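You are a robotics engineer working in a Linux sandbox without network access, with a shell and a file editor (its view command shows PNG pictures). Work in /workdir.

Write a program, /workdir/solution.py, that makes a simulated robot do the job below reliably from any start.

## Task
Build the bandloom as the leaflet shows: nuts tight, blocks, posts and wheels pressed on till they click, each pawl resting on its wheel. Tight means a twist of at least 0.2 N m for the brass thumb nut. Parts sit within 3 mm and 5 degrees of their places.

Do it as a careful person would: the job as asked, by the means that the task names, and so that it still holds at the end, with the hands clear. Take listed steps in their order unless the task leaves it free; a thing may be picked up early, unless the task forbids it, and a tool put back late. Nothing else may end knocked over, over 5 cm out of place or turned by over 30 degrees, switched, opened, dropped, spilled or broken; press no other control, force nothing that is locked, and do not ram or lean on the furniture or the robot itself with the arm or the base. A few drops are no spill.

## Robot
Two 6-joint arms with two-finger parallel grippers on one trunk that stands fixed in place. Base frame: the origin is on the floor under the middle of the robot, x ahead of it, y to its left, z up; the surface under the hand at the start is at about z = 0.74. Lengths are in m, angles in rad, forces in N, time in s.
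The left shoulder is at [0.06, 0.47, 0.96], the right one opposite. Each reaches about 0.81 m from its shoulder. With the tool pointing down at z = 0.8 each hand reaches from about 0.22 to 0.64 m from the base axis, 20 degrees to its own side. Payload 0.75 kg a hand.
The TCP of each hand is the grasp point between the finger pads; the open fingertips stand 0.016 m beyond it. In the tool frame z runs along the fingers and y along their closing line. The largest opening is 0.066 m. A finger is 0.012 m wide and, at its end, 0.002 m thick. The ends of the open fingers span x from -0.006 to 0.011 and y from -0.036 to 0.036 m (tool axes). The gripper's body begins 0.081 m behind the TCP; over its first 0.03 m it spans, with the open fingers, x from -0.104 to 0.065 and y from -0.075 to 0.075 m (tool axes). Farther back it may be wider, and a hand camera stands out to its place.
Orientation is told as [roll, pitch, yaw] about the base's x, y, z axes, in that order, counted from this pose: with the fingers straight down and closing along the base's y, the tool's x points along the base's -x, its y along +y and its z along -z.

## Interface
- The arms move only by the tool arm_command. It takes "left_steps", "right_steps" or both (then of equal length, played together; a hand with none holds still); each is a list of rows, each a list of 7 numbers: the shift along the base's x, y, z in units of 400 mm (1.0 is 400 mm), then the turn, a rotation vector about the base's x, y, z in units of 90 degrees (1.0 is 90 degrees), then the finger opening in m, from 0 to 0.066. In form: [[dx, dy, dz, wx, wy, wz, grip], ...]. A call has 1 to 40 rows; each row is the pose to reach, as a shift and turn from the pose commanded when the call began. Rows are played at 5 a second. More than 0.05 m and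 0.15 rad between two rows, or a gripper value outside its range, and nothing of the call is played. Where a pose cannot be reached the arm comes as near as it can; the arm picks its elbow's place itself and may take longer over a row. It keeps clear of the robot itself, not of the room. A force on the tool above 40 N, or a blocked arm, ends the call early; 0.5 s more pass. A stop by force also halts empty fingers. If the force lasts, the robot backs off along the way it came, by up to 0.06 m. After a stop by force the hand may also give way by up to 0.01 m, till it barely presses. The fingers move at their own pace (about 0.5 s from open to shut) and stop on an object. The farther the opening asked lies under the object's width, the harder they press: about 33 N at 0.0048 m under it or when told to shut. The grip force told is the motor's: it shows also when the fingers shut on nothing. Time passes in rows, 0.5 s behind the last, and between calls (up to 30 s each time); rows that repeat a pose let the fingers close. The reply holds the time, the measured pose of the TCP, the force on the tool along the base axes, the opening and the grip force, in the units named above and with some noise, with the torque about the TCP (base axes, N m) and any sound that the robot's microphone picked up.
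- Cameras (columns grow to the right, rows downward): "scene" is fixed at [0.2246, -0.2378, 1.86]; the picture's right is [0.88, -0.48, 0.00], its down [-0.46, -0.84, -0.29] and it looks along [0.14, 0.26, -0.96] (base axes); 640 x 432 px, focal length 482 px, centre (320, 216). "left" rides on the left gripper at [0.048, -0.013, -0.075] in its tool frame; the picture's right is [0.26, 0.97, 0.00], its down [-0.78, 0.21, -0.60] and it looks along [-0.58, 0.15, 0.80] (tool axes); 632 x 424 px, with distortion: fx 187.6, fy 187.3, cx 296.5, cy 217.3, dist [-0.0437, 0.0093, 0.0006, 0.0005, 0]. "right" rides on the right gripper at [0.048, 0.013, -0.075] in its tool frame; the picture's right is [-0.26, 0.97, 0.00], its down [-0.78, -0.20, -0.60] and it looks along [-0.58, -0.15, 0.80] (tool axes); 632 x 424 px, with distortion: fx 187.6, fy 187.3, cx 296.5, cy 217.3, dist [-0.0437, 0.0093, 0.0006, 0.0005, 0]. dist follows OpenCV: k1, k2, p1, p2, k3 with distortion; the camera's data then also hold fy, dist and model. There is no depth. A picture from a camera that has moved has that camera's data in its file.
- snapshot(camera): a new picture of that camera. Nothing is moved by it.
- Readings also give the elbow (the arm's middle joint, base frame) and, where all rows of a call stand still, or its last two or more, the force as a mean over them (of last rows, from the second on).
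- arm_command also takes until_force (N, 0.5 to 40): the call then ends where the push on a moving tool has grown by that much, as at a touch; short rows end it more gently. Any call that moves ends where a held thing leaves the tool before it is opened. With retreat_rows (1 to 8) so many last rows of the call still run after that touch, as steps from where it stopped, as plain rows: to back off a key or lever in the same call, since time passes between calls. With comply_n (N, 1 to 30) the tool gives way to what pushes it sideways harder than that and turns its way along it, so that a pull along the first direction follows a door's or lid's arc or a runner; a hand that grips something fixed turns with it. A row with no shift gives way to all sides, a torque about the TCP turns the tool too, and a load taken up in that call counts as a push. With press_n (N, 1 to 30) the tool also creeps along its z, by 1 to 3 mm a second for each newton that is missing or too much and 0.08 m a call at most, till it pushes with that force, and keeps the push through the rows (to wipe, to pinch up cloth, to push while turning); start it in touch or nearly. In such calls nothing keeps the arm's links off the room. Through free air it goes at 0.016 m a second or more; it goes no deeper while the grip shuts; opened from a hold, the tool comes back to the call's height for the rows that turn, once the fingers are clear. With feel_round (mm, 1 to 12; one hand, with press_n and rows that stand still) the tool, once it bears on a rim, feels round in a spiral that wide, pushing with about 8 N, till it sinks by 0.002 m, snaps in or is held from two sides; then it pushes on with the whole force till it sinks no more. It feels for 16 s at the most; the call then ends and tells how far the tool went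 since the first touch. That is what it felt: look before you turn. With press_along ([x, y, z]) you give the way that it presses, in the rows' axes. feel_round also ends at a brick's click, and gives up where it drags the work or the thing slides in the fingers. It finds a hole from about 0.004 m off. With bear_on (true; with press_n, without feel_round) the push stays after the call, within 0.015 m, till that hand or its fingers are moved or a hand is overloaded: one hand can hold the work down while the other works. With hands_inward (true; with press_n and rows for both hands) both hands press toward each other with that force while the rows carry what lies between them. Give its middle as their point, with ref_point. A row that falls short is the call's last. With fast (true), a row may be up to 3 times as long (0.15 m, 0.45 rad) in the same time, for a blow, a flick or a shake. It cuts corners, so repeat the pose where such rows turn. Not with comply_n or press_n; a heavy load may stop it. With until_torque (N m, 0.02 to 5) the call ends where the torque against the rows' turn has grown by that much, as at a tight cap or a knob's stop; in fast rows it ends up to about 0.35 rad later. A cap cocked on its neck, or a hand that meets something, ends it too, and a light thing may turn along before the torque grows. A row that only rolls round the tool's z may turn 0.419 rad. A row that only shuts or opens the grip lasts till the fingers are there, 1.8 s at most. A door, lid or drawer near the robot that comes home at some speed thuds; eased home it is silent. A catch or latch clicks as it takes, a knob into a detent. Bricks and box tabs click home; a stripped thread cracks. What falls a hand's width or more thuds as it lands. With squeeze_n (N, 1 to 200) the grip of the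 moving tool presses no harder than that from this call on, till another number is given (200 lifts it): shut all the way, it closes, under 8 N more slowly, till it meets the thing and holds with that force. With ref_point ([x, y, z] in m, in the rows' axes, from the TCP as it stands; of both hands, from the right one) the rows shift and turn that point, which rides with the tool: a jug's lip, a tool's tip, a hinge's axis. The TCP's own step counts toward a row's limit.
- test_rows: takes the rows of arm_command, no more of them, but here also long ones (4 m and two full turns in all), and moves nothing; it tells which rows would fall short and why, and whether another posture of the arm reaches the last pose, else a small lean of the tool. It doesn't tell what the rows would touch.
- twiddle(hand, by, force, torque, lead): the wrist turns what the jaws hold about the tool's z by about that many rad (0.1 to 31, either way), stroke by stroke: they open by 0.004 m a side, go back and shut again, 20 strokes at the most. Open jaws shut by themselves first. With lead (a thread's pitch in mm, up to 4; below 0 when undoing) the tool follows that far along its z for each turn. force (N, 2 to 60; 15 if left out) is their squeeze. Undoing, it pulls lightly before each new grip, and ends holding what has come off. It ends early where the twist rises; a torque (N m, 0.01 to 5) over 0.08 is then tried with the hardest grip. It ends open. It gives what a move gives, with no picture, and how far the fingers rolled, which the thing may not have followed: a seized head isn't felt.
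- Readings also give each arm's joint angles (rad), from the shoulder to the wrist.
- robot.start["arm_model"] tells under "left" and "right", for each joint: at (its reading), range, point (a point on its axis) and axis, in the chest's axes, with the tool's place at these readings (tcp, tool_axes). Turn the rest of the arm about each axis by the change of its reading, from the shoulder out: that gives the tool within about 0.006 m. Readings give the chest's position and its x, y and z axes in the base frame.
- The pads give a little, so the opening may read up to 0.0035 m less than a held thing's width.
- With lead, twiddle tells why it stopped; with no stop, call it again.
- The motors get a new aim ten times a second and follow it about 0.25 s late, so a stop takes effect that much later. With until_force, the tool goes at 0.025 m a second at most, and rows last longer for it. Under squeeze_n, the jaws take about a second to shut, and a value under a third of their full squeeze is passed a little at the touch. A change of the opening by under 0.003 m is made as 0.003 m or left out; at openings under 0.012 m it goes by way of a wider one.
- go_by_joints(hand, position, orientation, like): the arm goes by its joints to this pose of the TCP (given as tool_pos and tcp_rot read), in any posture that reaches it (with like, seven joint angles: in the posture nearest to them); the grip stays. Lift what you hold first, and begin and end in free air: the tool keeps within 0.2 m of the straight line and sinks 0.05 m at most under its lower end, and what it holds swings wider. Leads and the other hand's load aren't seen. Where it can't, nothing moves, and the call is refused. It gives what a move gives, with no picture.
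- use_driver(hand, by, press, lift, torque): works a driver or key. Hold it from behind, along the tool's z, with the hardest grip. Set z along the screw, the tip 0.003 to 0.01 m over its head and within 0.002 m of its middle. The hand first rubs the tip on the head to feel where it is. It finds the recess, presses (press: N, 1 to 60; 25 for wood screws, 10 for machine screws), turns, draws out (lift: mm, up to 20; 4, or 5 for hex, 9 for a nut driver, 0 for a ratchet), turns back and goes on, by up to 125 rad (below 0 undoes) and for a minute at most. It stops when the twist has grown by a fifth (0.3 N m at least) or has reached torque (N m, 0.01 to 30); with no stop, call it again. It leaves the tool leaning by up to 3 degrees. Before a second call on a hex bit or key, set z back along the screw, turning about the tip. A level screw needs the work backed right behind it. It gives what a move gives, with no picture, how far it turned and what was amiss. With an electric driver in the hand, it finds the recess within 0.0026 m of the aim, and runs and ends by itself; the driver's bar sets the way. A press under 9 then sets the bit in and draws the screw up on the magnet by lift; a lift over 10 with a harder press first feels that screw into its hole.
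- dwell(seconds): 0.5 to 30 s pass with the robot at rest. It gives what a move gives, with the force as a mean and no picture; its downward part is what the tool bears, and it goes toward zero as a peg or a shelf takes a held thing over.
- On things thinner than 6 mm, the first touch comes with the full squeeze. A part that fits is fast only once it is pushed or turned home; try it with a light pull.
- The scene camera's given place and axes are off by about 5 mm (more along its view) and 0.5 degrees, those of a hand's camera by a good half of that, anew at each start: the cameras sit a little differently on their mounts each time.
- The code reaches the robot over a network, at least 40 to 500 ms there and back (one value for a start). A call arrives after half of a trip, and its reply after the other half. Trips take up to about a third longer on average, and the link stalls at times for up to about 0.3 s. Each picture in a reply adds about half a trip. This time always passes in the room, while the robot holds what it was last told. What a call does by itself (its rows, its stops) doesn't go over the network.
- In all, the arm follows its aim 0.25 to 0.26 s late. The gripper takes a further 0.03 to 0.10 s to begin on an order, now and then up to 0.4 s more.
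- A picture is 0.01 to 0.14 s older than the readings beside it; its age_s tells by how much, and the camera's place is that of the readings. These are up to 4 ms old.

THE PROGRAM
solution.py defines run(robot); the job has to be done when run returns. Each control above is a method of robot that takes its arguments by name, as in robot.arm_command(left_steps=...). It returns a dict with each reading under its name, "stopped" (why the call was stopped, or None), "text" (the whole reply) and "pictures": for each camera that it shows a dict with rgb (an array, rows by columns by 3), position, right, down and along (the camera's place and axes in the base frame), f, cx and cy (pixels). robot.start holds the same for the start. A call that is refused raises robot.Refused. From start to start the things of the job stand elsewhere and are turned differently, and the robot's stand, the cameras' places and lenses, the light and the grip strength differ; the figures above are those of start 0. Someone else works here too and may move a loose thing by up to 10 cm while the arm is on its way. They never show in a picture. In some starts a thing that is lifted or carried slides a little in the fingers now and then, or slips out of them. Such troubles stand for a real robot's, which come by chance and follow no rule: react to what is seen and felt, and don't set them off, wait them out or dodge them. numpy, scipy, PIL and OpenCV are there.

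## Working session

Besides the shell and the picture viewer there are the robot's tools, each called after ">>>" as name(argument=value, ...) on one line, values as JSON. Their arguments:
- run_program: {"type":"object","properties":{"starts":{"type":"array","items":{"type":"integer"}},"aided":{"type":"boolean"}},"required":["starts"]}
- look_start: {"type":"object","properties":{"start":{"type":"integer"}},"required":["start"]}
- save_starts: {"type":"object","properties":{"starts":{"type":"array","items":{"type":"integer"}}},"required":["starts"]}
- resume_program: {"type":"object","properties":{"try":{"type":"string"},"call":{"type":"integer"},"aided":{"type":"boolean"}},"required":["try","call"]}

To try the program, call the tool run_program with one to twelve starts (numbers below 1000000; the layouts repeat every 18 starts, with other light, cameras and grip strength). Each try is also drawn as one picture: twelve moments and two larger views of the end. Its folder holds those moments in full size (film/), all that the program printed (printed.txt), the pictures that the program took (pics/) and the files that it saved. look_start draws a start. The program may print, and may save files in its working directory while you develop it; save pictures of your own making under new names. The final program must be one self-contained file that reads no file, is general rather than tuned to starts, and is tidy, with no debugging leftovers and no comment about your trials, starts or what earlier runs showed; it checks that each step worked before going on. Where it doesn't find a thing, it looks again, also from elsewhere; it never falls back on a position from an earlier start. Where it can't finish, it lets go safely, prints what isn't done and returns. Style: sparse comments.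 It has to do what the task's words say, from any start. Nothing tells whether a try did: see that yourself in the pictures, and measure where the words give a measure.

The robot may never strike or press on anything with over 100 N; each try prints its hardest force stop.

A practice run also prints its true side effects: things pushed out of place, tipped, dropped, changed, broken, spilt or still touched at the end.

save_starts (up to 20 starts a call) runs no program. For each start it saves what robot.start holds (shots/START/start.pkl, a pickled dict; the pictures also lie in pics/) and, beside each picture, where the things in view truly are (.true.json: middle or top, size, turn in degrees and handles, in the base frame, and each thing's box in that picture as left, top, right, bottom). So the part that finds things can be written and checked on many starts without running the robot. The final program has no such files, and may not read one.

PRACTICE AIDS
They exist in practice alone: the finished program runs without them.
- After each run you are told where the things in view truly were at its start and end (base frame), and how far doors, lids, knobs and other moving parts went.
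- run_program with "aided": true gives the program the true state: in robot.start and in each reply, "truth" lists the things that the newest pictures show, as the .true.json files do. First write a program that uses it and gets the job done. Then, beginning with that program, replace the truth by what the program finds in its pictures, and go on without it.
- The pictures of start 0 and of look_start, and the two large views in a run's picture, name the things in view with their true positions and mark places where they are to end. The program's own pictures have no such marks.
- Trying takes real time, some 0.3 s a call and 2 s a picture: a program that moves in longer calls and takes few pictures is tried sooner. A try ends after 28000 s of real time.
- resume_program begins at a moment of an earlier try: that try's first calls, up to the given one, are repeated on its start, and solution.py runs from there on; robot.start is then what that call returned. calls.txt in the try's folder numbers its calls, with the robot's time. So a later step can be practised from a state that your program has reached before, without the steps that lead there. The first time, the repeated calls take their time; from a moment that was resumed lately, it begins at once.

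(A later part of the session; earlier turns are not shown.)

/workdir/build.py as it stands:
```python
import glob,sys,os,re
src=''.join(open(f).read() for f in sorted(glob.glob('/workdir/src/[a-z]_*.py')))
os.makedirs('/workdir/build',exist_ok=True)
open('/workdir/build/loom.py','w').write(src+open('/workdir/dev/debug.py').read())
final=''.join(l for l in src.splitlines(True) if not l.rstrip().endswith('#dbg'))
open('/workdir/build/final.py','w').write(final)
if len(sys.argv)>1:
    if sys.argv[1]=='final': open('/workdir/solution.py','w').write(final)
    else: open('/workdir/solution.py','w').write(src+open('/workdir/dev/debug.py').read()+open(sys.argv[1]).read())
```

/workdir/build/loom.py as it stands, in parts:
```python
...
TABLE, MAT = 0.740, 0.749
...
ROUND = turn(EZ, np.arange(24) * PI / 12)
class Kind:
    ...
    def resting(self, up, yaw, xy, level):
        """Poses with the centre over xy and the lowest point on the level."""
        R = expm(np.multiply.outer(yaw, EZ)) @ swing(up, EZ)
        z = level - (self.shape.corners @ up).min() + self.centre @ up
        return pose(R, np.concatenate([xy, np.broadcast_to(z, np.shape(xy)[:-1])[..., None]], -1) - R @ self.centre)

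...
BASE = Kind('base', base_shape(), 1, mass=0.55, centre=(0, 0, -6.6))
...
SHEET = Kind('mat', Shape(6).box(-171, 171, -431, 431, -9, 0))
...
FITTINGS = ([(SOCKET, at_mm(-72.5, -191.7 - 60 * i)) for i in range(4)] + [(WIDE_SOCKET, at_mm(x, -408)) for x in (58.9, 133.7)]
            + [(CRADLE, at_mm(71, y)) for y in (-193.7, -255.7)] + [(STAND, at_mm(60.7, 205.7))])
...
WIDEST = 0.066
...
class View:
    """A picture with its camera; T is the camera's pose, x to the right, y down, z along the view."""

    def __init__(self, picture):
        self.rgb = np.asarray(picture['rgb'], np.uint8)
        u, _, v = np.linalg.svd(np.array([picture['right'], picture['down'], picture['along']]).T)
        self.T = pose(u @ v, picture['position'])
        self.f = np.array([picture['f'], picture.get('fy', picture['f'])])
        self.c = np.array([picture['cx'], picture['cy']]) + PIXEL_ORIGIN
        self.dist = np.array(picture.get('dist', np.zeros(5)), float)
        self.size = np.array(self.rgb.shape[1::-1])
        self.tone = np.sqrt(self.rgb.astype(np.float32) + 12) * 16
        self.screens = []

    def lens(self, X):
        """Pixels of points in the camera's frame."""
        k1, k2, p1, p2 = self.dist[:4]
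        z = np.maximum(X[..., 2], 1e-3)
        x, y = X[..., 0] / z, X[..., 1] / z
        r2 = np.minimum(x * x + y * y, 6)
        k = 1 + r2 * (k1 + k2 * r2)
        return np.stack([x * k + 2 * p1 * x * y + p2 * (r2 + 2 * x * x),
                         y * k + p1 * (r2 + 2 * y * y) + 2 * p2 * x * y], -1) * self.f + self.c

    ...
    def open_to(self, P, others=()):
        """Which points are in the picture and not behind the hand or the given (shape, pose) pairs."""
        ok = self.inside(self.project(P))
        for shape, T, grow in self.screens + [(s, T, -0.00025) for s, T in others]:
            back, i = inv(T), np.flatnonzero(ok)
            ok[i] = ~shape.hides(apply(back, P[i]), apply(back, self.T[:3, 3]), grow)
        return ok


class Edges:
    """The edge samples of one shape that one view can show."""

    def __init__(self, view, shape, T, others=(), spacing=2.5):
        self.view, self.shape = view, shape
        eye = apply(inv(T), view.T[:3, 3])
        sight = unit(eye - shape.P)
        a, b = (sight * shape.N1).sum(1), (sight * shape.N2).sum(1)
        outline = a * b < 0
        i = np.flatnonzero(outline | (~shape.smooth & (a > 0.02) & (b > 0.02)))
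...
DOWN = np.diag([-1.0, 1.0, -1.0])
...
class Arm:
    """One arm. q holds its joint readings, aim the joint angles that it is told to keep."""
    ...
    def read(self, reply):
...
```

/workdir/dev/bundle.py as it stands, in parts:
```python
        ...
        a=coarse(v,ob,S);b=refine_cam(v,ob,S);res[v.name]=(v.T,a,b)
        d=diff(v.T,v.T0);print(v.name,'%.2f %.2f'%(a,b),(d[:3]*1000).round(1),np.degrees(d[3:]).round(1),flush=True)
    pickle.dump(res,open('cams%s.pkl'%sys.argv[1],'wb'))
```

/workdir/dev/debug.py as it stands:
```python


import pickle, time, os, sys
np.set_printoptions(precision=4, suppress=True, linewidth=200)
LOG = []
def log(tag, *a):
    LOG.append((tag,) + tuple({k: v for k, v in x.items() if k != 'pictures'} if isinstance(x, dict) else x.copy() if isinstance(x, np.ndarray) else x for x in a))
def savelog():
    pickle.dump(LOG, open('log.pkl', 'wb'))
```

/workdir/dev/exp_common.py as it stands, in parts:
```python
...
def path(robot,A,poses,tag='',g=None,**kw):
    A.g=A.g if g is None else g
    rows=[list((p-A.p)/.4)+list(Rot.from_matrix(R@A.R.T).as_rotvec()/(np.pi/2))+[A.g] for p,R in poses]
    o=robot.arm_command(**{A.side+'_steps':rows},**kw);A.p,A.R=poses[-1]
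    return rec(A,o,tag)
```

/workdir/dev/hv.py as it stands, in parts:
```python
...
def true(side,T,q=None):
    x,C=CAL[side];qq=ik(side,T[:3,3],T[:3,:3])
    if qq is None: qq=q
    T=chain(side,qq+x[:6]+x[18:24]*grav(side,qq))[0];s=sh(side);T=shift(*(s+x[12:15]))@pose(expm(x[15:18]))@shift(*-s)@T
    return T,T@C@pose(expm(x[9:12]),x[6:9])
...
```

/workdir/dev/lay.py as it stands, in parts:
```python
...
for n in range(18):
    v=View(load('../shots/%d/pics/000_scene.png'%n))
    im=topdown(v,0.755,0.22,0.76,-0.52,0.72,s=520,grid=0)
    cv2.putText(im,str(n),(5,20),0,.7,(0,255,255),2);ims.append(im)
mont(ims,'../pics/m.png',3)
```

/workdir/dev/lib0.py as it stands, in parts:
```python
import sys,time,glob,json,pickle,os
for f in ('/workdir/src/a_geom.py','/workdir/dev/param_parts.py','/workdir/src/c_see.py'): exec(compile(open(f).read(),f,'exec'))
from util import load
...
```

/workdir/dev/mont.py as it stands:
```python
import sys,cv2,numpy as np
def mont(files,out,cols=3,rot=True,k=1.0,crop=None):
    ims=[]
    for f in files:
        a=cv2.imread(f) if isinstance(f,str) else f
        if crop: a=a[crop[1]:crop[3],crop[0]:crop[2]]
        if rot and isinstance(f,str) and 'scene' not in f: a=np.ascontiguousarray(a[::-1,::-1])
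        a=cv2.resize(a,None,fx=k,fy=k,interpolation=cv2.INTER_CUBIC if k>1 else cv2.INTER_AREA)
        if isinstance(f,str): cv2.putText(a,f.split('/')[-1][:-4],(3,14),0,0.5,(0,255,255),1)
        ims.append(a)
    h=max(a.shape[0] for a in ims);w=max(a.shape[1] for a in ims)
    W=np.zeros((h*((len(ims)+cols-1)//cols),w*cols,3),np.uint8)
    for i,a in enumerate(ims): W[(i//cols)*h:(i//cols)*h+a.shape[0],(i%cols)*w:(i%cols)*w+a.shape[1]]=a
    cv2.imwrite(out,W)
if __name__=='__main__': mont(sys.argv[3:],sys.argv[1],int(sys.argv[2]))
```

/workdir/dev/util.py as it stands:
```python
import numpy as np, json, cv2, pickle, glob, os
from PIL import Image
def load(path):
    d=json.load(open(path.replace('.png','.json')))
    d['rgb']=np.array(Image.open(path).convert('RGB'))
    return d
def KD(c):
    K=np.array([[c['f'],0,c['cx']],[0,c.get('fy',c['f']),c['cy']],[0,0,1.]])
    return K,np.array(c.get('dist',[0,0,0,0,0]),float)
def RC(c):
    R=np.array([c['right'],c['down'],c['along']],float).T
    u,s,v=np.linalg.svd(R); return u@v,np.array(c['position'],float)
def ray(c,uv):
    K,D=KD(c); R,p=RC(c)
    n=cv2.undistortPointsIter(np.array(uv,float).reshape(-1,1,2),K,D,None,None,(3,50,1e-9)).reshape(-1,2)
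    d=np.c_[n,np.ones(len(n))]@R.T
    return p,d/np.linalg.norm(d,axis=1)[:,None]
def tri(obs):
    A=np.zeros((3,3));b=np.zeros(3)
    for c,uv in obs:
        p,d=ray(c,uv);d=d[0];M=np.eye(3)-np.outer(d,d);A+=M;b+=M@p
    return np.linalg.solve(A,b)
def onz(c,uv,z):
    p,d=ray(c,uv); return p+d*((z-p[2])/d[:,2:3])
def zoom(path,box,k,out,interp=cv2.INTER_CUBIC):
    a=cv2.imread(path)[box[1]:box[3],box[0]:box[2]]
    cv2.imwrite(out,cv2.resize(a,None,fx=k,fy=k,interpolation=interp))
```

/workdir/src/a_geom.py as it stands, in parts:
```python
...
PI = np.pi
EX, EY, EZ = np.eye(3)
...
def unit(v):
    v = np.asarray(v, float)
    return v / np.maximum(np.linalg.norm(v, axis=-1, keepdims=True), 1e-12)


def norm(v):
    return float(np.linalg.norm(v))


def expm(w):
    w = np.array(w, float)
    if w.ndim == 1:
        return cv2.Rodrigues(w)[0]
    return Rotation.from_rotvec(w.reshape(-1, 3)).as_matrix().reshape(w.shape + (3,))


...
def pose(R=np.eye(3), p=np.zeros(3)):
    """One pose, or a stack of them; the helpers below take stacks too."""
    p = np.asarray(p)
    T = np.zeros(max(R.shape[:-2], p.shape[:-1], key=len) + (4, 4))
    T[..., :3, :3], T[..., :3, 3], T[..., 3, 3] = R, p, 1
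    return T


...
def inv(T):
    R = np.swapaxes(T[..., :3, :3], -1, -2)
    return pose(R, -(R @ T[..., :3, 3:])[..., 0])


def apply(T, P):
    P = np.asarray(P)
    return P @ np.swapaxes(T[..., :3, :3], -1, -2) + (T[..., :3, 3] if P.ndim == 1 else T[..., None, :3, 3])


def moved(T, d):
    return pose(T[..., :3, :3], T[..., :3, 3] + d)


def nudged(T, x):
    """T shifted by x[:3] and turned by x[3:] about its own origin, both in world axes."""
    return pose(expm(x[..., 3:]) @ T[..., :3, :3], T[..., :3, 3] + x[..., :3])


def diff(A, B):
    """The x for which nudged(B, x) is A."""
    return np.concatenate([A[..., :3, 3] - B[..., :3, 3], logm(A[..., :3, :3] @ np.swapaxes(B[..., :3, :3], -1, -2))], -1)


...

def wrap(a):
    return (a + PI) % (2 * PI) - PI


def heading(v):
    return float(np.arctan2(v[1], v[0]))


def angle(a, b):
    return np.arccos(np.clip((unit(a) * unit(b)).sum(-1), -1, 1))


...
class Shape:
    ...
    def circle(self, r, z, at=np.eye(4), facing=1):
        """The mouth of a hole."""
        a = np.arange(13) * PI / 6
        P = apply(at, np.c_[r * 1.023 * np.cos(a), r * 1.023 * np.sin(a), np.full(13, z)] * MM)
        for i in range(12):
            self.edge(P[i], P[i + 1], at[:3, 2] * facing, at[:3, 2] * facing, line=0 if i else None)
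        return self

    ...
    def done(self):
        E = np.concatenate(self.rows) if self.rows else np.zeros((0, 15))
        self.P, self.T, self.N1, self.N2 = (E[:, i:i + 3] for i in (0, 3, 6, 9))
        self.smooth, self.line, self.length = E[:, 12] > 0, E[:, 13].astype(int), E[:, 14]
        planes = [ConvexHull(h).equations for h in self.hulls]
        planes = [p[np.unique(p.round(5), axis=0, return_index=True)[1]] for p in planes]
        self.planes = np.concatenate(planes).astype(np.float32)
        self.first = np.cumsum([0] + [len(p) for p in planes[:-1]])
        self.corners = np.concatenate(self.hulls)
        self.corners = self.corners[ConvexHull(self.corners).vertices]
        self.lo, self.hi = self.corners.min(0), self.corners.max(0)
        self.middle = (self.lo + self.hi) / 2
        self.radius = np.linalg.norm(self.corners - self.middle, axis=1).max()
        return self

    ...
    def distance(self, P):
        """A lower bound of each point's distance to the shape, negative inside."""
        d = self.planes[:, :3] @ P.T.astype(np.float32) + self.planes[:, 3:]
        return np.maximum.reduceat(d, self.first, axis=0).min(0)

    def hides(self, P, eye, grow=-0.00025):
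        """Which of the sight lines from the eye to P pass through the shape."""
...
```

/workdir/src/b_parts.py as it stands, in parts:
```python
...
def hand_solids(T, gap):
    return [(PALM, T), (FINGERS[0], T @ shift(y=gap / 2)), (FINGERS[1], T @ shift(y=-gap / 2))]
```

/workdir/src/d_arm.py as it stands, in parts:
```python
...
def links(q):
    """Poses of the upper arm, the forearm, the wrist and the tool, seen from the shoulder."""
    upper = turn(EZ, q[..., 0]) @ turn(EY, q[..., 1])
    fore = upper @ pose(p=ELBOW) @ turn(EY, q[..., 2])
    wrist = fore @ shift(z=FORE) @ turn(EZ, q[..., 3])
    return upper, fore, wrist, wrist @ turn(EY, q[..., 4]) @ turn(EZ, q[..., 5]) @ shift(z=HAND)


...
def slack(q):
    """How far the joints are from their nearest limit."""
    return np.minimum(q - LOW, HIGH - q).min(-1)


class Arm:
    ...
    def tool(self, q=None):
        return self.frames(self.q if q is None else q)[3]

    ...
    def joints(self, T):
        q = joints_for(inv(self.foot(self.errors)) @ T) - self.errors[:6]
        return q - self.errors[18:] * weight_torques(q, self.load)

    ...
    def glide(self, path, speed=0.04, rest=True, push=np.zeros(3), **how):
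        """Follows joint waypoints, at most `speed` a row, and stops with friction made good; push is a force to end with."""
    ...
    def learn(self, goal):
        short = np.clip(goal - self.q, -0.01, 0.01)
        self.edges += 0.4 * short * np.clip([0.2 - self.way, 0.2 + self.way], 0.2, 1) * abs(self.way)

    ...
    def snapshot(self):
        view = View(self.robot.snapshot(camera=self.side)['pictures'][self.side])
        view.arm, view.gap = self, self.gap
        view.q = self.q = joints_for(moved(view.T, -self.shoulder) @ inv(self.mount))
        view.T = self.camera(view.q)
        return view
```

```bash
cd /workdir && cat > src/c_see.py <<'E'


# ---------------------------------------------------------------- pictures and edge fitting

def sample(image, uv):
    uv = np.asarray(uv, np.float32)
    flat = uv.reshape(-1, 2)
    flat = np.concatenate([flat, np.zeros((-len(flat) % 256 + 256, 2), np.float32)]).reshape(-1, 256, 2)
    out = cv2.remap(image, flat, None, cv2.INTER_LINEAR, borderMode=cv2.BORDER_REPLICATE)
    return out.reshape((-1,) + image.shape[2:])[:uv.size // 2].reshape(uv.shape[:-1] + image.shape[2:]).astype(np.float32)


def strength(g):
    g = np.maximum(g - 0.8, 0)
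    return g / (g + 3.0)


class View:
    """A picture with its camera; T is the camera's pose, x to the right, y down, z along the view."""

    def __init__(self, picture):
        self.rgb = np.asarray(picture['rgb'], np.uint8)
        u, _, v = np.linalg.svd(np.array([picture['right'], picture['down'], picture['along']]).T)
        self.T = pose(u @ v, picture['position'])
        self.f = np.array([picture['f'], picture.get('fy', picture['f'])])
        self.c = np.array([picture['cx'], picture['cy']]) - 0.5
        self.dist = np.array(picture.get('dist', np.zeros(5)), float)
        self.size = np.array(self.rgb.shape[1::-1])
        self.covered = np.zeros(self.size[::-1] // 2, bool)
        self.maps = {}

    def lens(self, X):
        """Pixels of points in the camera's frame."""
        k1, k2, p1, p2 = self.dist[:4].tolist()
        z = np.maximum(X[..., 2], 1e-3)
        x, y = X[..., 0] / z, X[..., 1] / z
        r2 = np.minimum(x * x + y * y, 6)
        k = 1 + r2 * (k1 + k2 * r2)
        return np.stack([x * k + 2 * p1 * x * y + p2 * (r2 + 2 * x * x),
                         y * k + p1 * (r2 + 2 * y * y) + 2 * p2 * x * y], -1) * self.f + self.c

    def project(self, P):
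        return self.lens((np.asarray(P) - self.T[:3, 3]) @ self.T[:3, :3])

    def flow(self, P):
        """Pixels of the points, and how they move for a metre along each world axis."""
        uv = self.project(P[..., None, :] + np.eye(4, 3, -1) * 1e-5)
        return uv[..., 0, :], (uv[..., 1:, :] - uv[..., :1, :]) * 1e5

    def cells(self, uv):
        """Flat indices into the half-size maps; whatever is out of the picture falls on their rim."""
        w, h = self.size // 2
        return np.clip(uv[..., 1] * 0.5 + 0.25, 0, h - 1).astype(np.int32) * w + np.clip(uv[..., 0] * 0.5 + 0.25, 0, w - 1).astype(np.int32)

    def cover(self, solids, grow=2):
        """Marks the (shape, pose) pairs as hiding what is behind them."""
        mask = self.covered.astype(np.uint8)
        for shape, T in solids:
            for hull in shape.hulls:
                P = apply(T, hull)
                P = ((P[:, None] + np.linspace(0, 1, 5)[:, None, None, None] * (P - P[:, None])).reshape(-1, 3) - self.T[:3, 3]) @ self.T[:3, :3]
                P = P[P[:, 2] > 0.3 * np.hypot(P[:, 0], P[:, 1])]
                if len(P) > 2:
                    outline = cv2.convexHull((self.lens(P) / 2).astype(np.int32))
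                    cv2.fillConvexPoly(mask, outline, 1)
                    cv2.polylines(mask, [outline], True, 1, 2 * grow)
        self.covered, self.maps = mask > 0, {}

    def open_to(self, P, others=(), covers=True):
        """Which points are in the picture and not behind the hand or the given (shape, pose) pairs."""
        uv = self.project(P)
        ok = ((uv > 3) & (uv < self.size - 4)).all(-1) & ~(self.covered.ravel()[self.cells(uv)] & covers)
        for shape, T in others:
            back, i = inv(T), np.flatnonzero(ok)
            if len(i):
                ok[i] = ~shape.hides(apply(back, P[i]), apply(back, self.T[:3, 3]))
        return ok

    def edge_map(self, reach):
        """Half-size maps of edge strength within reach, above that of the neighbourhood, for twelve directions."""
        if reach not in self.maps:
            tone = cv2.GaussianBlur(np.sqrt(self.rgb.astype(np.float32) + 12) * 16, (0, 0), 0.7)
            gx, gy = cv2.Sobel(tone, -1, 1, 0, scale=1 / 8), cv2.Sobel(tone, -1, 0, 1, scale=1 / 8)
            a, b, c = (cv2.transform(x, np.full((1, 3), 1 / 3)) for x in (gx * gx, gy * gy, gx * gy))
            level, way = strength(0.6 * np.sqrt(a + b)), (cv2.phase(a - b, 2 * c) * (127.9 / PI)).astype(np.uint8)
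            disc = cv2.getStructuringElement(cv2.MORPH_ELLIPSE, (2 * reach + 1,) * 2)
            maps = []
            for i in range(12):
                x = level * cv2.LUT(way, np.exp(5 * np.cos(np.arange(256) * PI / 128 - i * PI / 6) - 5).astype(np.float32))
                x = cv2.GaussianBlur(cv2.resize(cv2.dilate(x, disc), self.size // 2, interpolation=cv2.INTER_AREA), (0, 0), 0.3 * reach + 0.1)
                x = (x - 0.7 * cv2.blur(x, (4 * reach + 7,) * 2)) * ~self.covered
                x[[0, -1]], x[:, [0, -1]] = 0, 0
                maps.append((127 * x).astype(np.int8).ravel())
            self.maps[reach] = np.array(maps)
        return self.maps[reach]


def facing(shape, eye):
    """Which edge samples are outlines or creases seen from the eyes, given in the shape's frame."""
    a, b = (eye.astype(np.float32) @ N.T.astype(np.float32) - (shape.P * N).sum(1).astype(np.float32) for N in (shape.N1, shape.N2))
    return a * b < 0, (np.minimum(a, b) > 0.002) & ~shape.smooth, a > b


def edge_scores(view, shape, poses, shifts, reach, count=60):
    """For each pose and each shift of it: the mean edge strength along the shape's edges, and their length."""
    outline, crease, _ = facing(shape, apply(inv(poses), view.T[:3, 3]))
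    total = np.cumsum((outline + np.float32(0.5) * crease) * (shape.length * shape.exposed).astype(np.float32), axis=1)
    i = np.array([np.searchsorted(t, (np.arange(count) + 0.5) / count * t[-1]) for t in total])
    R = np.swapaxes(poses[:, :3, :3], 1, 2)
    uv, flow = view.flow(shape.P[i] @ R + poses[:, None, :3, 3])
    t = ((shape.T[i] @ R)[..., None, :] @ flow)[..., 0, :]
    bins = np.round(np.arctan2(t[..., 0], -t[..., 1]) * 12 / PI).astype(np.int32) % 12
    maps = view.edge_map(reach)
    cells = view.cells(uv[..., None, :].astype(np.float32) + shifts.astype(np.float32) @ flow.astype(np.float32))
    return maps.ravel()[cells + (bins * maps.shape[1])[..., None]].mean(1, dtype=np.float32) / 127, total[:, -1:]


class Edges:
    """The edge samples of one shape that one view can show."""

    def __init__(self, view, shape, T, others=(), covers=True, spacing=2.5):
        self.view = view
        eye = apply(inv(T), view.T[:3, 3])
        outline, crease, first = facing(shape, eye)
        i = np.flatnonzero((outline | crease) & shape.exposed)
        P = apply(T, shape.P[i])
        span = np.linalg.norm(view.project(P + shape.T[i] @ T[:3, :3].T * shape.length[i, None]) - view.project(P), axis=1)
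        keep = np.diff(np.floor(np.r_[0, np.cumsum(np.minimum(span, spacing))] / spacing)) > 0
        i, P = i[keep], P[keep]
        ok = view.open_to(P, others, covers)
        ok[ok] = ~shape.hides(shape.P[i[ok]], eye)
        i = i[ok]
        self.outline, self.line, self.P, self.T = outline[i], shape.line[i], shape.P[i], shape.T[i]

    def __len__(self):
        return len(self.P)

    def place(self, T):
        """World points, their pixels, the edge normals there, and the motion along them for a metre along each world axis."""
        P = apply(T, self.P)
        uv, flow = self.view.flow(P)
        t = unit(((self.T @ T[:3, :3].T)[:, None] @ flow)[:, 0])
        n = np.stack([-t[:, 1], t[:, 0]], 1)
        return P, uv, n, (flow @ n[..., None])[..., 0]

    def contrast(self, uv, n, offsets):
        """Steepness of the picture across each sample at evenly spaced offsets, and its brightness there."""
        step = offsets[1] - offsets[0]
        k = max(1, int(round(0.75 / step)))
        grid = uv[:, None] + n[:, None] * (offsets[0] + step * np.arange(-k, len(offsets) + k))[:, None]
        along = np.stack([n[:, 1], -n[:, 0]], 1)[:, None] * 0.8
        tone = (sample(self.view.rgb, grid + along) + sample(self.view.rgb, grid - along)) / 2
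        joined = ((self.line[1:] == self.line[:-1]) & (abs(np.diff(uv, axis=0)).max(1) < 14))[:, None, None].astype(np.float32)
        total, count = tone.copy(), np.ones((len(tone), 1, 1), np.float32)
        total[1:] += tone[:-1] * joined
        total[:-1] += tone[1:] * joined
        count[1:] += joined
        count[:-1] += joined
        total /= count
        g = (total[:, 2 * k:] - total[:, :-2 * k]) / (2 * k * step)
        return np.sqrt((g * g).mean(2)), total[:, k:-k].mean(2)

    def match(self, uv, n, sigma):
        """For each sample: the offset of the picture's edge along the normal, the trust in it, and how well it fits."""
        step = 0.5 if sigma < 2.1 else 1.0 if sigma < 5 else 2.0
        k = int(np.ceil((2.2 * sigma + 1) / step))
        s = np.arange(-k, k + 1) * step
        g, tone = self.contrast(uv, n, s)
        a, b, c = g[:, :-2], g[:, 1:-1], g[:, 2:]
        at = s[1:-1] + step * np.clip(0.5 * (c - a) / np.maximum(2 * b - a - c, 1e-6), -0.5, 0.5)
        w = (b >= a) * (b > c) * strength(8 * b / np.sqrt(tone[:, 1:-1] + 12)) * np.exp(-0.5 * (at / sigma) ** 2)
        total = w.sum(1)
        return (w * at).sum(1) / (total + 1e-9), total / (total + 0.25), w.max(1)


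class Thing:
    def __init__(self, kind, T, fixed=False):
        self.kind, self.shape, self.T, self.fixed = kind, kind.shape, T, fixed

    @property
    def centre(self):
        return apply(self.T, self.kind.centre)

    @property
    def solid(self):
        return self.shape, self.T


def in_front(view, thing, things):
    """The solids that may hide a part of the thing."""
    others = [t for t in things if t is not thing and t.kind is not SHEET]
    rays = np.array([apply(t.T, t.shape.middle) for t in [thing] + others]) - view.T[:3, 3]
    far, radii = np.linalg.norm(rays, axis=1), np.array([t.shape.radius for t in [thing] + others])
    cone = np.arcsin(np.minimum(radii / far, 1)) + PI * (radii > far)
    near = (angle(rays, rays[0]) < cone + cone[0]) & (far - radii < far[0] + radii[0])
    return [t.solid for t, close in zip(others, near[1:]) if close]


def spread(*sizes):
    """The covariance of independent motions, each given as (shift, turn) or as six numbers."""
    return np.diag(np.concatenate([np.repeat(s, 6 // len(s)) for s in sizes]) ** 2 + 1e-14)


def adjust(pairs, groups, prior, sigmas, scenery=(), offset=0.0):
    """Moves each group of views and things as one body until the edges of the (view, thing) pairs fit.

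    prior is the covariance of the groups' motions, offset how far they have moved already.
    Returns that motion, its covariance, and each pair's count of samples and mean fit.
    """
    trust, x = np.linalg.inv(prior), np.zeros(6 * len(groups)) + offset
    for k, sigma in enumerate(sigmas):
        if k % 3 == 0:
            edges = [Edges(v, t.shape, t.T, in_front(v, t, scenery), not getattr(t, 'in_hand', False)) for v, t in pairs]
        origins = [getattr(g[0], 'centre', g[0].T[:3, 3]) for g in groups]
        H, b, fits = trust.copy(), -trust @ x, np.zeros((len(pairs), 2))
        for (view, thing), e, fit in zip(pairs, edges, fits):
            if len(e) < 3:
                continue
            P, uv, n, G = e.place(thing.T)
            r, w, good = e.match(uv, n, sigma)
            fit[:] = len(e), np.average(good, weights=1 + e.outline)
            signs = [(i, (thing in g) - (view in g)) for i, g in enumerate(groups) if (thing in g) != (view in g)]
            if signs:
                J = np.concatenate([s * np.c_[G, np.cross(P - origins[i], G)] for i, s in signs], 1)
                cols = np.concatenate([6 * i + np.arange(6) for i, _ in signs])
                shared = np.bincount(e.line, w)[e.line] * (0.02 + (G * G).sum(1) * 0.00012 ** 2)
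                w = w * (0.6 + 0.4 * e.outline) / (0.25 * sigma ** 2 + shared)
                H[np.ix_(cols, cols)] += (J.T * w) @ J
                b[cols] += J.T @ (w * r)
        step = np.linalg.solve(H, b) * (1.25 if k < len(sigmas) - 1 else 1)
        x += step
        for g, origin, s in zip(groups, origins, step.reshape(-1, 6)):
            motion = nudged(pose(p=origin), s) @ pose(p=-origin)
            for member in g:
                member.T = motion @ member.T
    return x, np.linalg.inv(H), fits
E
python - <<'E'
s=open('/workdir/src/a_geom.py').read()
s=s.replace('''        self.radius = np.linalg''','''        self.exposed = self.distance(self.P + (self.N1 + self.N2) * 3e-4) > -1e-4 if len(self.hulls) > 1 else np.ones(len(E), bool)
        self.radius = np.linalg''')
open('/workdir/src/a_geom.py','w').write(s)
E
python build.py
cat > dev/lib.py <<'E'
import sys,glob,json
sys.path.insert(0,'/workdir/build')
from loom import *
from util import load
from mont import mont
def overlay(view,things,k=2,crop=None,flip=True,scenery=None,gamma=1.0):
    im=view.rgb[...,::-1]
    if gamma!=1: im=(255*(im/255.)**gamma).astype(np.uint8)
    im=cv2.resize(np.ascontiguousarray(im),None,fx=k,fy=k,interpolation=cv2.INTER_CUBIC)
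    for t in things:
        e=Edges(view,t.shape,t.T,in_front(view,t,things if scenery is None else scenery),not getattr(t,'in_hand',False))
        if not len(e): continue
        P,uv,n,G=e.place(t.T)
        for (u,v),o in zip((uv+.5)*k-.5,e.outline): cv2.circle(im,(int(u*16),int(v*16)),10,(0,255,0) if o else (255,200,0),-1,cv2.LINE_AA,4)
    if crop is not None:
        x0,y0,x1,y1=[int(c*k) for c in crop];m=max(0,-x0,-y0,x1-im.shape[1],y1-im.shape[0])
        im=cv2.copyMakeBorder(im,m,m,m,m,0)[y0+m:y1+m,x0+m:x1+m]
    return np.ascontiguousarray(im[::-1,::-1]) if flip else np.ascontiguousarray(im)
def topdown(view,z,x0,x1,y0,y1,s=4000):
    xs=x1-(np.arange(int((x1-x0)*s))+.5)/s;ys=y1-(np.arange(int((y1-y0)*s))+.5)/s
    X,Y=np.meshgrid(xs,ys,indexing='ij');uv=view.project(np.stack([X,Y,np.full_like(X,z)],-1)).astype(np.float32)
    return cv2.remap(np.ascontiguousarray(view.rgb[...,::-1]),uv,None,cv2.INTER_CUBIC)
def label(im,s): cv2.putText(im,str(s),(3,14),0,.5,(0,255,255),1);return im
def truth(n): return json.load(open('/workdir/shots/%d/pics/000_scene.true.json'%(n%18)))['things']
E
cat > dev/t.py <<'E'
from lib import *
def grid(*axes): return np.stack(np.meshgrid(*axes,indexing='ij'),-1).reshape(-1,len(axes))
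ims=[]
for n in range(18):
    t0=time.time()
    v=View(load('../shots/%d/pics/000_scene.png'%n))
    G=grid(np.arange(.38,.63,.06),np.arange(-.14,.3,.06),np.arange(-.3,.31,.02))
    P=SHEET.resting(EZ,G[:,2],G[:,:2],TABLE);S=grid(np.arange(-.03,.031,.006),np.arange(-.03,.031,.006),[0])
    s,l=edge_scores(v,SHEET.shape,P,S,2,100);i,j=np.unravel_index(s.argmax(),s.shape);mat=Thing(SHEET,moved(P[i],S[j]));sm=s.max()
    x,c,f=adjust([(v,mat)],[[mat]],spread((.02,.02,1e-4,1e-4,1e-4,.05)),(3,2,1.5,1))
    G=grid(mat.T[0,3]+np.arange(-.06,.1,.06),mat.T[1,3]+np.arange(-.12,.13,.06),np.arange(0,PI,.04))
    P=BASE.resting(EZ,G[:,2],G[:,:2],MAT)
    s,l=edge_scores(v,BASE.shape,P,S,2,100);i,j=np.unravel_index(s.argmax(),s.shape);base=Thing(BASE,moved(P[i],S[j]))
    x,c,f2=adjust([(v,base)],[[base]],spread((.02,.02,1e-4,1e-4,1e-4,.05)),(3,2,1.5,1))
    tr=[t for t in truth(n) if 'base' in t['name']][0]
    print(n,'%.2f %.2f'%(sm,s.max()),mat.T[:2,3],'%.1f'%np.degrees(heading(mat.T[:2,0])),base.T[:2,3]-tr['centre'][:2],'%.1f'%np.degrees(heading(base.T[:2,0])),tr['yaw'],'%.1fs'%(time.time()-t0))
    ims.append(overlay(v,[mat,base]+[Thing(k,mat.T@T) for k,T in FITTINGS],1,flip=False))
mont(ims[:9],'../pics/m.png',3)
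E
cd dev && python t.py
```

```text
0 0.28 0.27 [0.4938 0.104 ] -0.1 [0.0052 0.0115] 89.1 -90.0 1.0s
1 0.28 0.30 [0.4848 0.1948] -0.1 [-0.0006 -0.0031] 88.5 -90.0 0.7s
2 0.35 0.29 [0.537 0.144] -0.2 [0.0008 0.0007] 88.9 -90.0 0.7s
3 0.34 0.30 [0.489  0.1928] -0.2 [ 0.0134 -0.0077] 89.4 -90.0 1.0s
4 0.33 0.26 [0.4959 0.1542] -0.3 [0.0106 0.0073] 89.0 -90.0 0.7s
5 0.37 0.31 [0.4954 0.0703] 0.4 [ 0.009  -0.0175] 88.4 -90.0 1.0s
6 0.35 0.27 [0.4926 0.2145] -0.0 [0.0087 0.0104] 87.8 -90.0 0.7s
7 0.33 0.30 [0.4947 0.2122] -0.4 [0.0072 0.0092] 89.3 -90.0 0.7s
8 0.35 0.28 [0.4887 0.2008] -0.1 [ 0.0145 -0.004 ] 90.6 -90.0 1.0s
9 0.34 0.33 [0.4885 0.1499] 0.0 [-0.0002 -0.0031] 2.5 3.0 0.7s
10 0.35 0.26 [0.4992 0.1963] 0.0 [ 0.0225 -0.0013] 90.2 -90.0 0.7s
11 0.36 0.26 [0.4987 0.2613] 0.1 [-0.0478  0.3112] -0.3 -90.0 0.9s
12 0.35 0.25 [0.4862 0.2008] -0.0 [0.0077 0.0105] 90.0 -90.0 0.7s
13 0.31 0.29 [0.5071 0.2198] 0.1 [0.019 0.01 ] 89.6 -90.0 0.8s
14 0.36 0.26 [0.4846 0.1145] -0.1 [-0.0012  0.0106] 88.6 -90.0 0.8s
15 0.34 0.26 [0.4803 0.2065] 0.4 [0.0033 0.004 ] 88.9 -90.0 0.9s
16 0.32 0.34 [0.4913 0.1802] -0.2 [ 0.0069 -0.0174] 89.2 -90.0 0.9s
17 0.36 0.25 [0.4911 0.2079] 0.3 [ 0.0586 -0.1488] 91.6 -173.0 0.7s
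```

```bash
cd /workdir && python - <<'E'
s=open('/workdir/src/a_geom.py').read()
s=s.replace('''def wrap(a):''','''def grid(*axes):
    return np.stack(np.meshgrid(*axes, indexing='ij'), -1).reshape(-1, len(axes))


def wrap(a):''')
open('/workdir/src/a_geom.py','w').write(s)
E
cat > dev/x_survey.py <<'E'

LEANS = np.array([(0, 0)] + [(t * np.cos(a), t * np.sin(a)) for t in (0.3, 0.6, 0.85) for a in np.arange(8) * PI / 4])
ATT = (expm(np.c_[LEANS, np.zeros(len(LEANS))])[:, None] @ ROUND[::2, :3, :3] @ DOWN).reshape(-1, 3, 3)
def run(robot):
    arms = [Arm(robot, s) for s in ('left', 'right')]
    park = {a.side: a.joints(pose(DOWN, (0.25, 0.5 * a.sign, 1.1))) for a in arms}
    for a in sorted(arms, key=lambda a: -abs(a.tool()[1, 3])): a.glide([park[a.side]])
    v = scene = View(robot.snapshot(camera='scene')['pictures']['scene'])
    G=grid(np.arange(.38,.63,.06),np.arange(-.14,.3,.06),np.arange(-.3,.31,.02))
    P=SHEET.resting(EZ,G[:,2],G[:,:2],TABLE);S=grid(np.arange(-.03,.031,.006),np.arange(-.03,.031,.006),[0])
    s,l=edge_scores(v,SHEET.shape,P,S,2,100);i,j=np.unravel_index(s.argmax(),s.shape);mat=Thing(SHEET,moved(P[i],S[j]))
    adjust([(v,mat)],[[mat]],spread((.02,.02,1e-4,1e-4,1e-4,.05)),(3,2,1.5,1));v.maps={}
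    pts = np.concatenate([apply(T, s.corners) for s, T in hand_solids(np.eye(4), WIDEST)])
    views = []
    plan = {'left': [(0,.05,.88),(-.08,-.08,.88),(.08,.12,.88),(-.15,.08,.88),(-.13,.22,.88),(.07,.27,.88),(-.1,.4,.88),(.07,.45,.88),(-.05,.3,.88),(-.13,0,.85),(-.15,.14,.86),(-.15,-.1,.85)],
            'right': [(-.03,-.08,.88),(-.12,-.02,.88),(.06,-.2,.88),(-.1,-.2,.88),(.08,-.38,.88),(-.1,-.4,.88),(0,-.3,.88),(-.15,-.14,.85),(-.15,-.28,.85),(-.14,-.44,.85),(0,-.45,.85),(.13,-.43,.85)]}
    for a in arms:
        seen = [a.q]
        for k,(x, y, low) in enumerate(plan[a.side]):
            target = apply(mat.T, (x, y, 0))
            sight = ATT @ unit((-.18, 0, 1))
            z = low - (pts @ np.swapaxes(ATT, 1, 2))[..., 2].min(1)
            off = ATT @ a.eye()[:3, 3]
            d = (z + off[:, 2] - target[2]) / -sight[:, 2]
            T = pose(ATT, target - sight * d[:, None] - off)
            q = a.joints(T)
            novel = np.min([np.linalg.norm((q - s) * (1, 1, 1, 1, 1.3, .4), axis=1) for s in seen], 0)
            cost = (8 if low > .87 else 14) * d - (1 if low > .87 else .3) * np.minimum(novel, 1.2) + 100 * (slack(q) < .08) + .05*abs(q-a.q).max(1)
            i = cost.argmin()
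            if cost[i] > 50: print('no view', a.side, k); continue
            qs = a.q + np.linspace(0, 1, 20)[:, None] * (q[i] - a.q)
            dip = low - apply(a.tool(qs), pts)[..., 2].min()
            path = [q[i]]
            if dip > .005: path = [a.joints(moved(a.tool(qs[10]), (0, 0, dip + .01)))] + path
            a.glide(path, grip=(0.066 if k != 2 and k != 4 else 0.025))
            if k % 3 == 0:
                e = []
                for n in range(5):
                    m = diff(links(q[i])[3], links(a.q)[3]); e.append('%.1f/%.0f' % (norm(m[:3]) * 1e3, norm(m[3:]) * 1e3))
                    a.glide([q[i]], 0.004); a.learn(q[i])
                log('settle', e)
            v = a.snapshot(); v.arm = a.side; views.append(v); seen.append(q[i])
        a.glide([a.joints(moved(a.tool(), (0, 0, .06))), park[a.side]])
    pickle.dump(dict(start={k: x for k, x in robot.start.items()}, scene=scene.__dict__, mat=mat.T, views=[v.__dict__ for v in views]), open('data.pkl', 'wb'))
    savelog()
E
python build.py dev/x_survey.py
```

```text
(no output)
```

>>> run_program(starts=[0])

```text
start 0: the program ran to its end; ended at 183 s after 93 calls; force stops 0; side effects: none; picture: runs/012_start0/film.png
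truly, at the start (base frame, m): band loom base middle [0.53, 0.092, 0.779], turned -90.0 degrees; eared loom side middle [0.431, 0.501, 0.793], turned 174.0 degrees; plain loom side middle [0.495, 0.367, 0.786], turned 180.0 degrees; notched brace middle [0.559, -0.226, 0.76], turned 0.0 degrees; round warp beam middle [0.558, -0.109, 0.771], turned -90.0 degrees; notched brace middle [0.593, -0.264, 0.76], turned -4.0 degrees; round warp beam middle [0.558, -0.171, 0.771], turned -90.0 degrees; orange pawl middle [0.357, -0.269, 0.755], turned 180.0 degrees; orange pawl middle [0.394, -0.363, 0.752], turned -107.0 degrees; white rigid heddle middle [0.555, 0.289, 0.794], turned -90.0 degrees; yellow weft bobbin middle [0.444, -0.389, 0.755], turned 178.0 degrees; brass thumb nut middle [0.359, 0.233, 0.756], turned 171.0 degrees; brass thumb nut middle [0.311, 0.344, 0.749], turned 175.0 degrees; black ratchet wheel middle [0.313, 0.107, 0.762], turned 105.0 degrees; black ratchet wheel middle [0.334, -0.192, 0.763], turned -144.0 degrees; bearing block middle [0.38, -0.073, 0.756], turned 170.0 degrees
truly, at the end (base frame, m): band loom base middle [0.53, 0.092, 0.779], turned -90.0 degrees; eared loom side middle [0.431, 0.501, 0.793], turned 174.0 degrees; plain loom side middle [0.477, 0.342, 0.786], turned 180.0 degrees; notched brace middle [0.559, -0.226, 0.76], turned 0.0 degrees; round warp beam middle [0.558, -0.109, 0.771], turned -90.0 degrees; notched brace middle [0.593, -0.264, 0.76], turned -4.0 degrees; round warp beam middle [0.558, -0.171, 0.771], turned -90.0 degrees; orange pawl middle [0.357, -0.269, 0.755], turned 180.0 degrees; orange pawl middle [0.394, -0.363, 0.752], turned -107.0 degrees; white rigid heddle middle [0.555, 0.289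, 0.794], turned -90.0 degrees; yellow weft bobbin middle [0.444, -0.389, 0.755], turned 178.0 degrees; brass thumb nut middle [0.359, 0.233, 0.756], turned 171.0 degrees; brass thumb nut middle [0.311, 0.344, 0.749], turned 175.0 degrees; black ratchet wheel middle [0.313, 0.107, 0.762], turned 105.0 degrees; black ratchet wheel middle [0.334, -0.192, 0.763], turned -144.0 degrees; bearing block middle [0.38, -0.073, 0.756], turned 170.0 degrees
```

```bash
cd /workdir/dev && python - <<'E'
from lib import *
fs=sorted(glob.glob('../runs/012_start0/pics/*left.png'))[1:]
mont(fs,'../pics/m.png',3)
L=pickle.load(open('../runs/012_start0/log.pkl','rb'))
for l in L:
    if l[0]=='settle': print(l[1])
print(max(np.linalg.norm(l[4][l[1]+'_contact_force']) for l in L if l[0]=='play'))
E
```

```text
['6.4/9', '4.6/5', '1.4/2', '1.7/8', '0.9/3']
['2.1/5', '1.8/7', '1.3/6', '0.6/5', '0.9/3']
['4.2/10', '1.9/8', '1.2/6', '0.7/5', '0.7/5']
['3.2/11', '2.0/10', '1.6/11', '1.1/9', '0.8/5']
['2.6/10', '2.4/9', '3.3/4', '1.5/2', '1.0/1']
['3.9/6', '2.3/4', '1.6/5', '2.1/4', '0.3/3']
['1.2/11', '0.7/5', '2.1/9', '3.8/7', '1.3/5']
['2.5/8', '2.8/4', '1.1/8', '0.7/5', '2.5/8']
10.664895686315925
```

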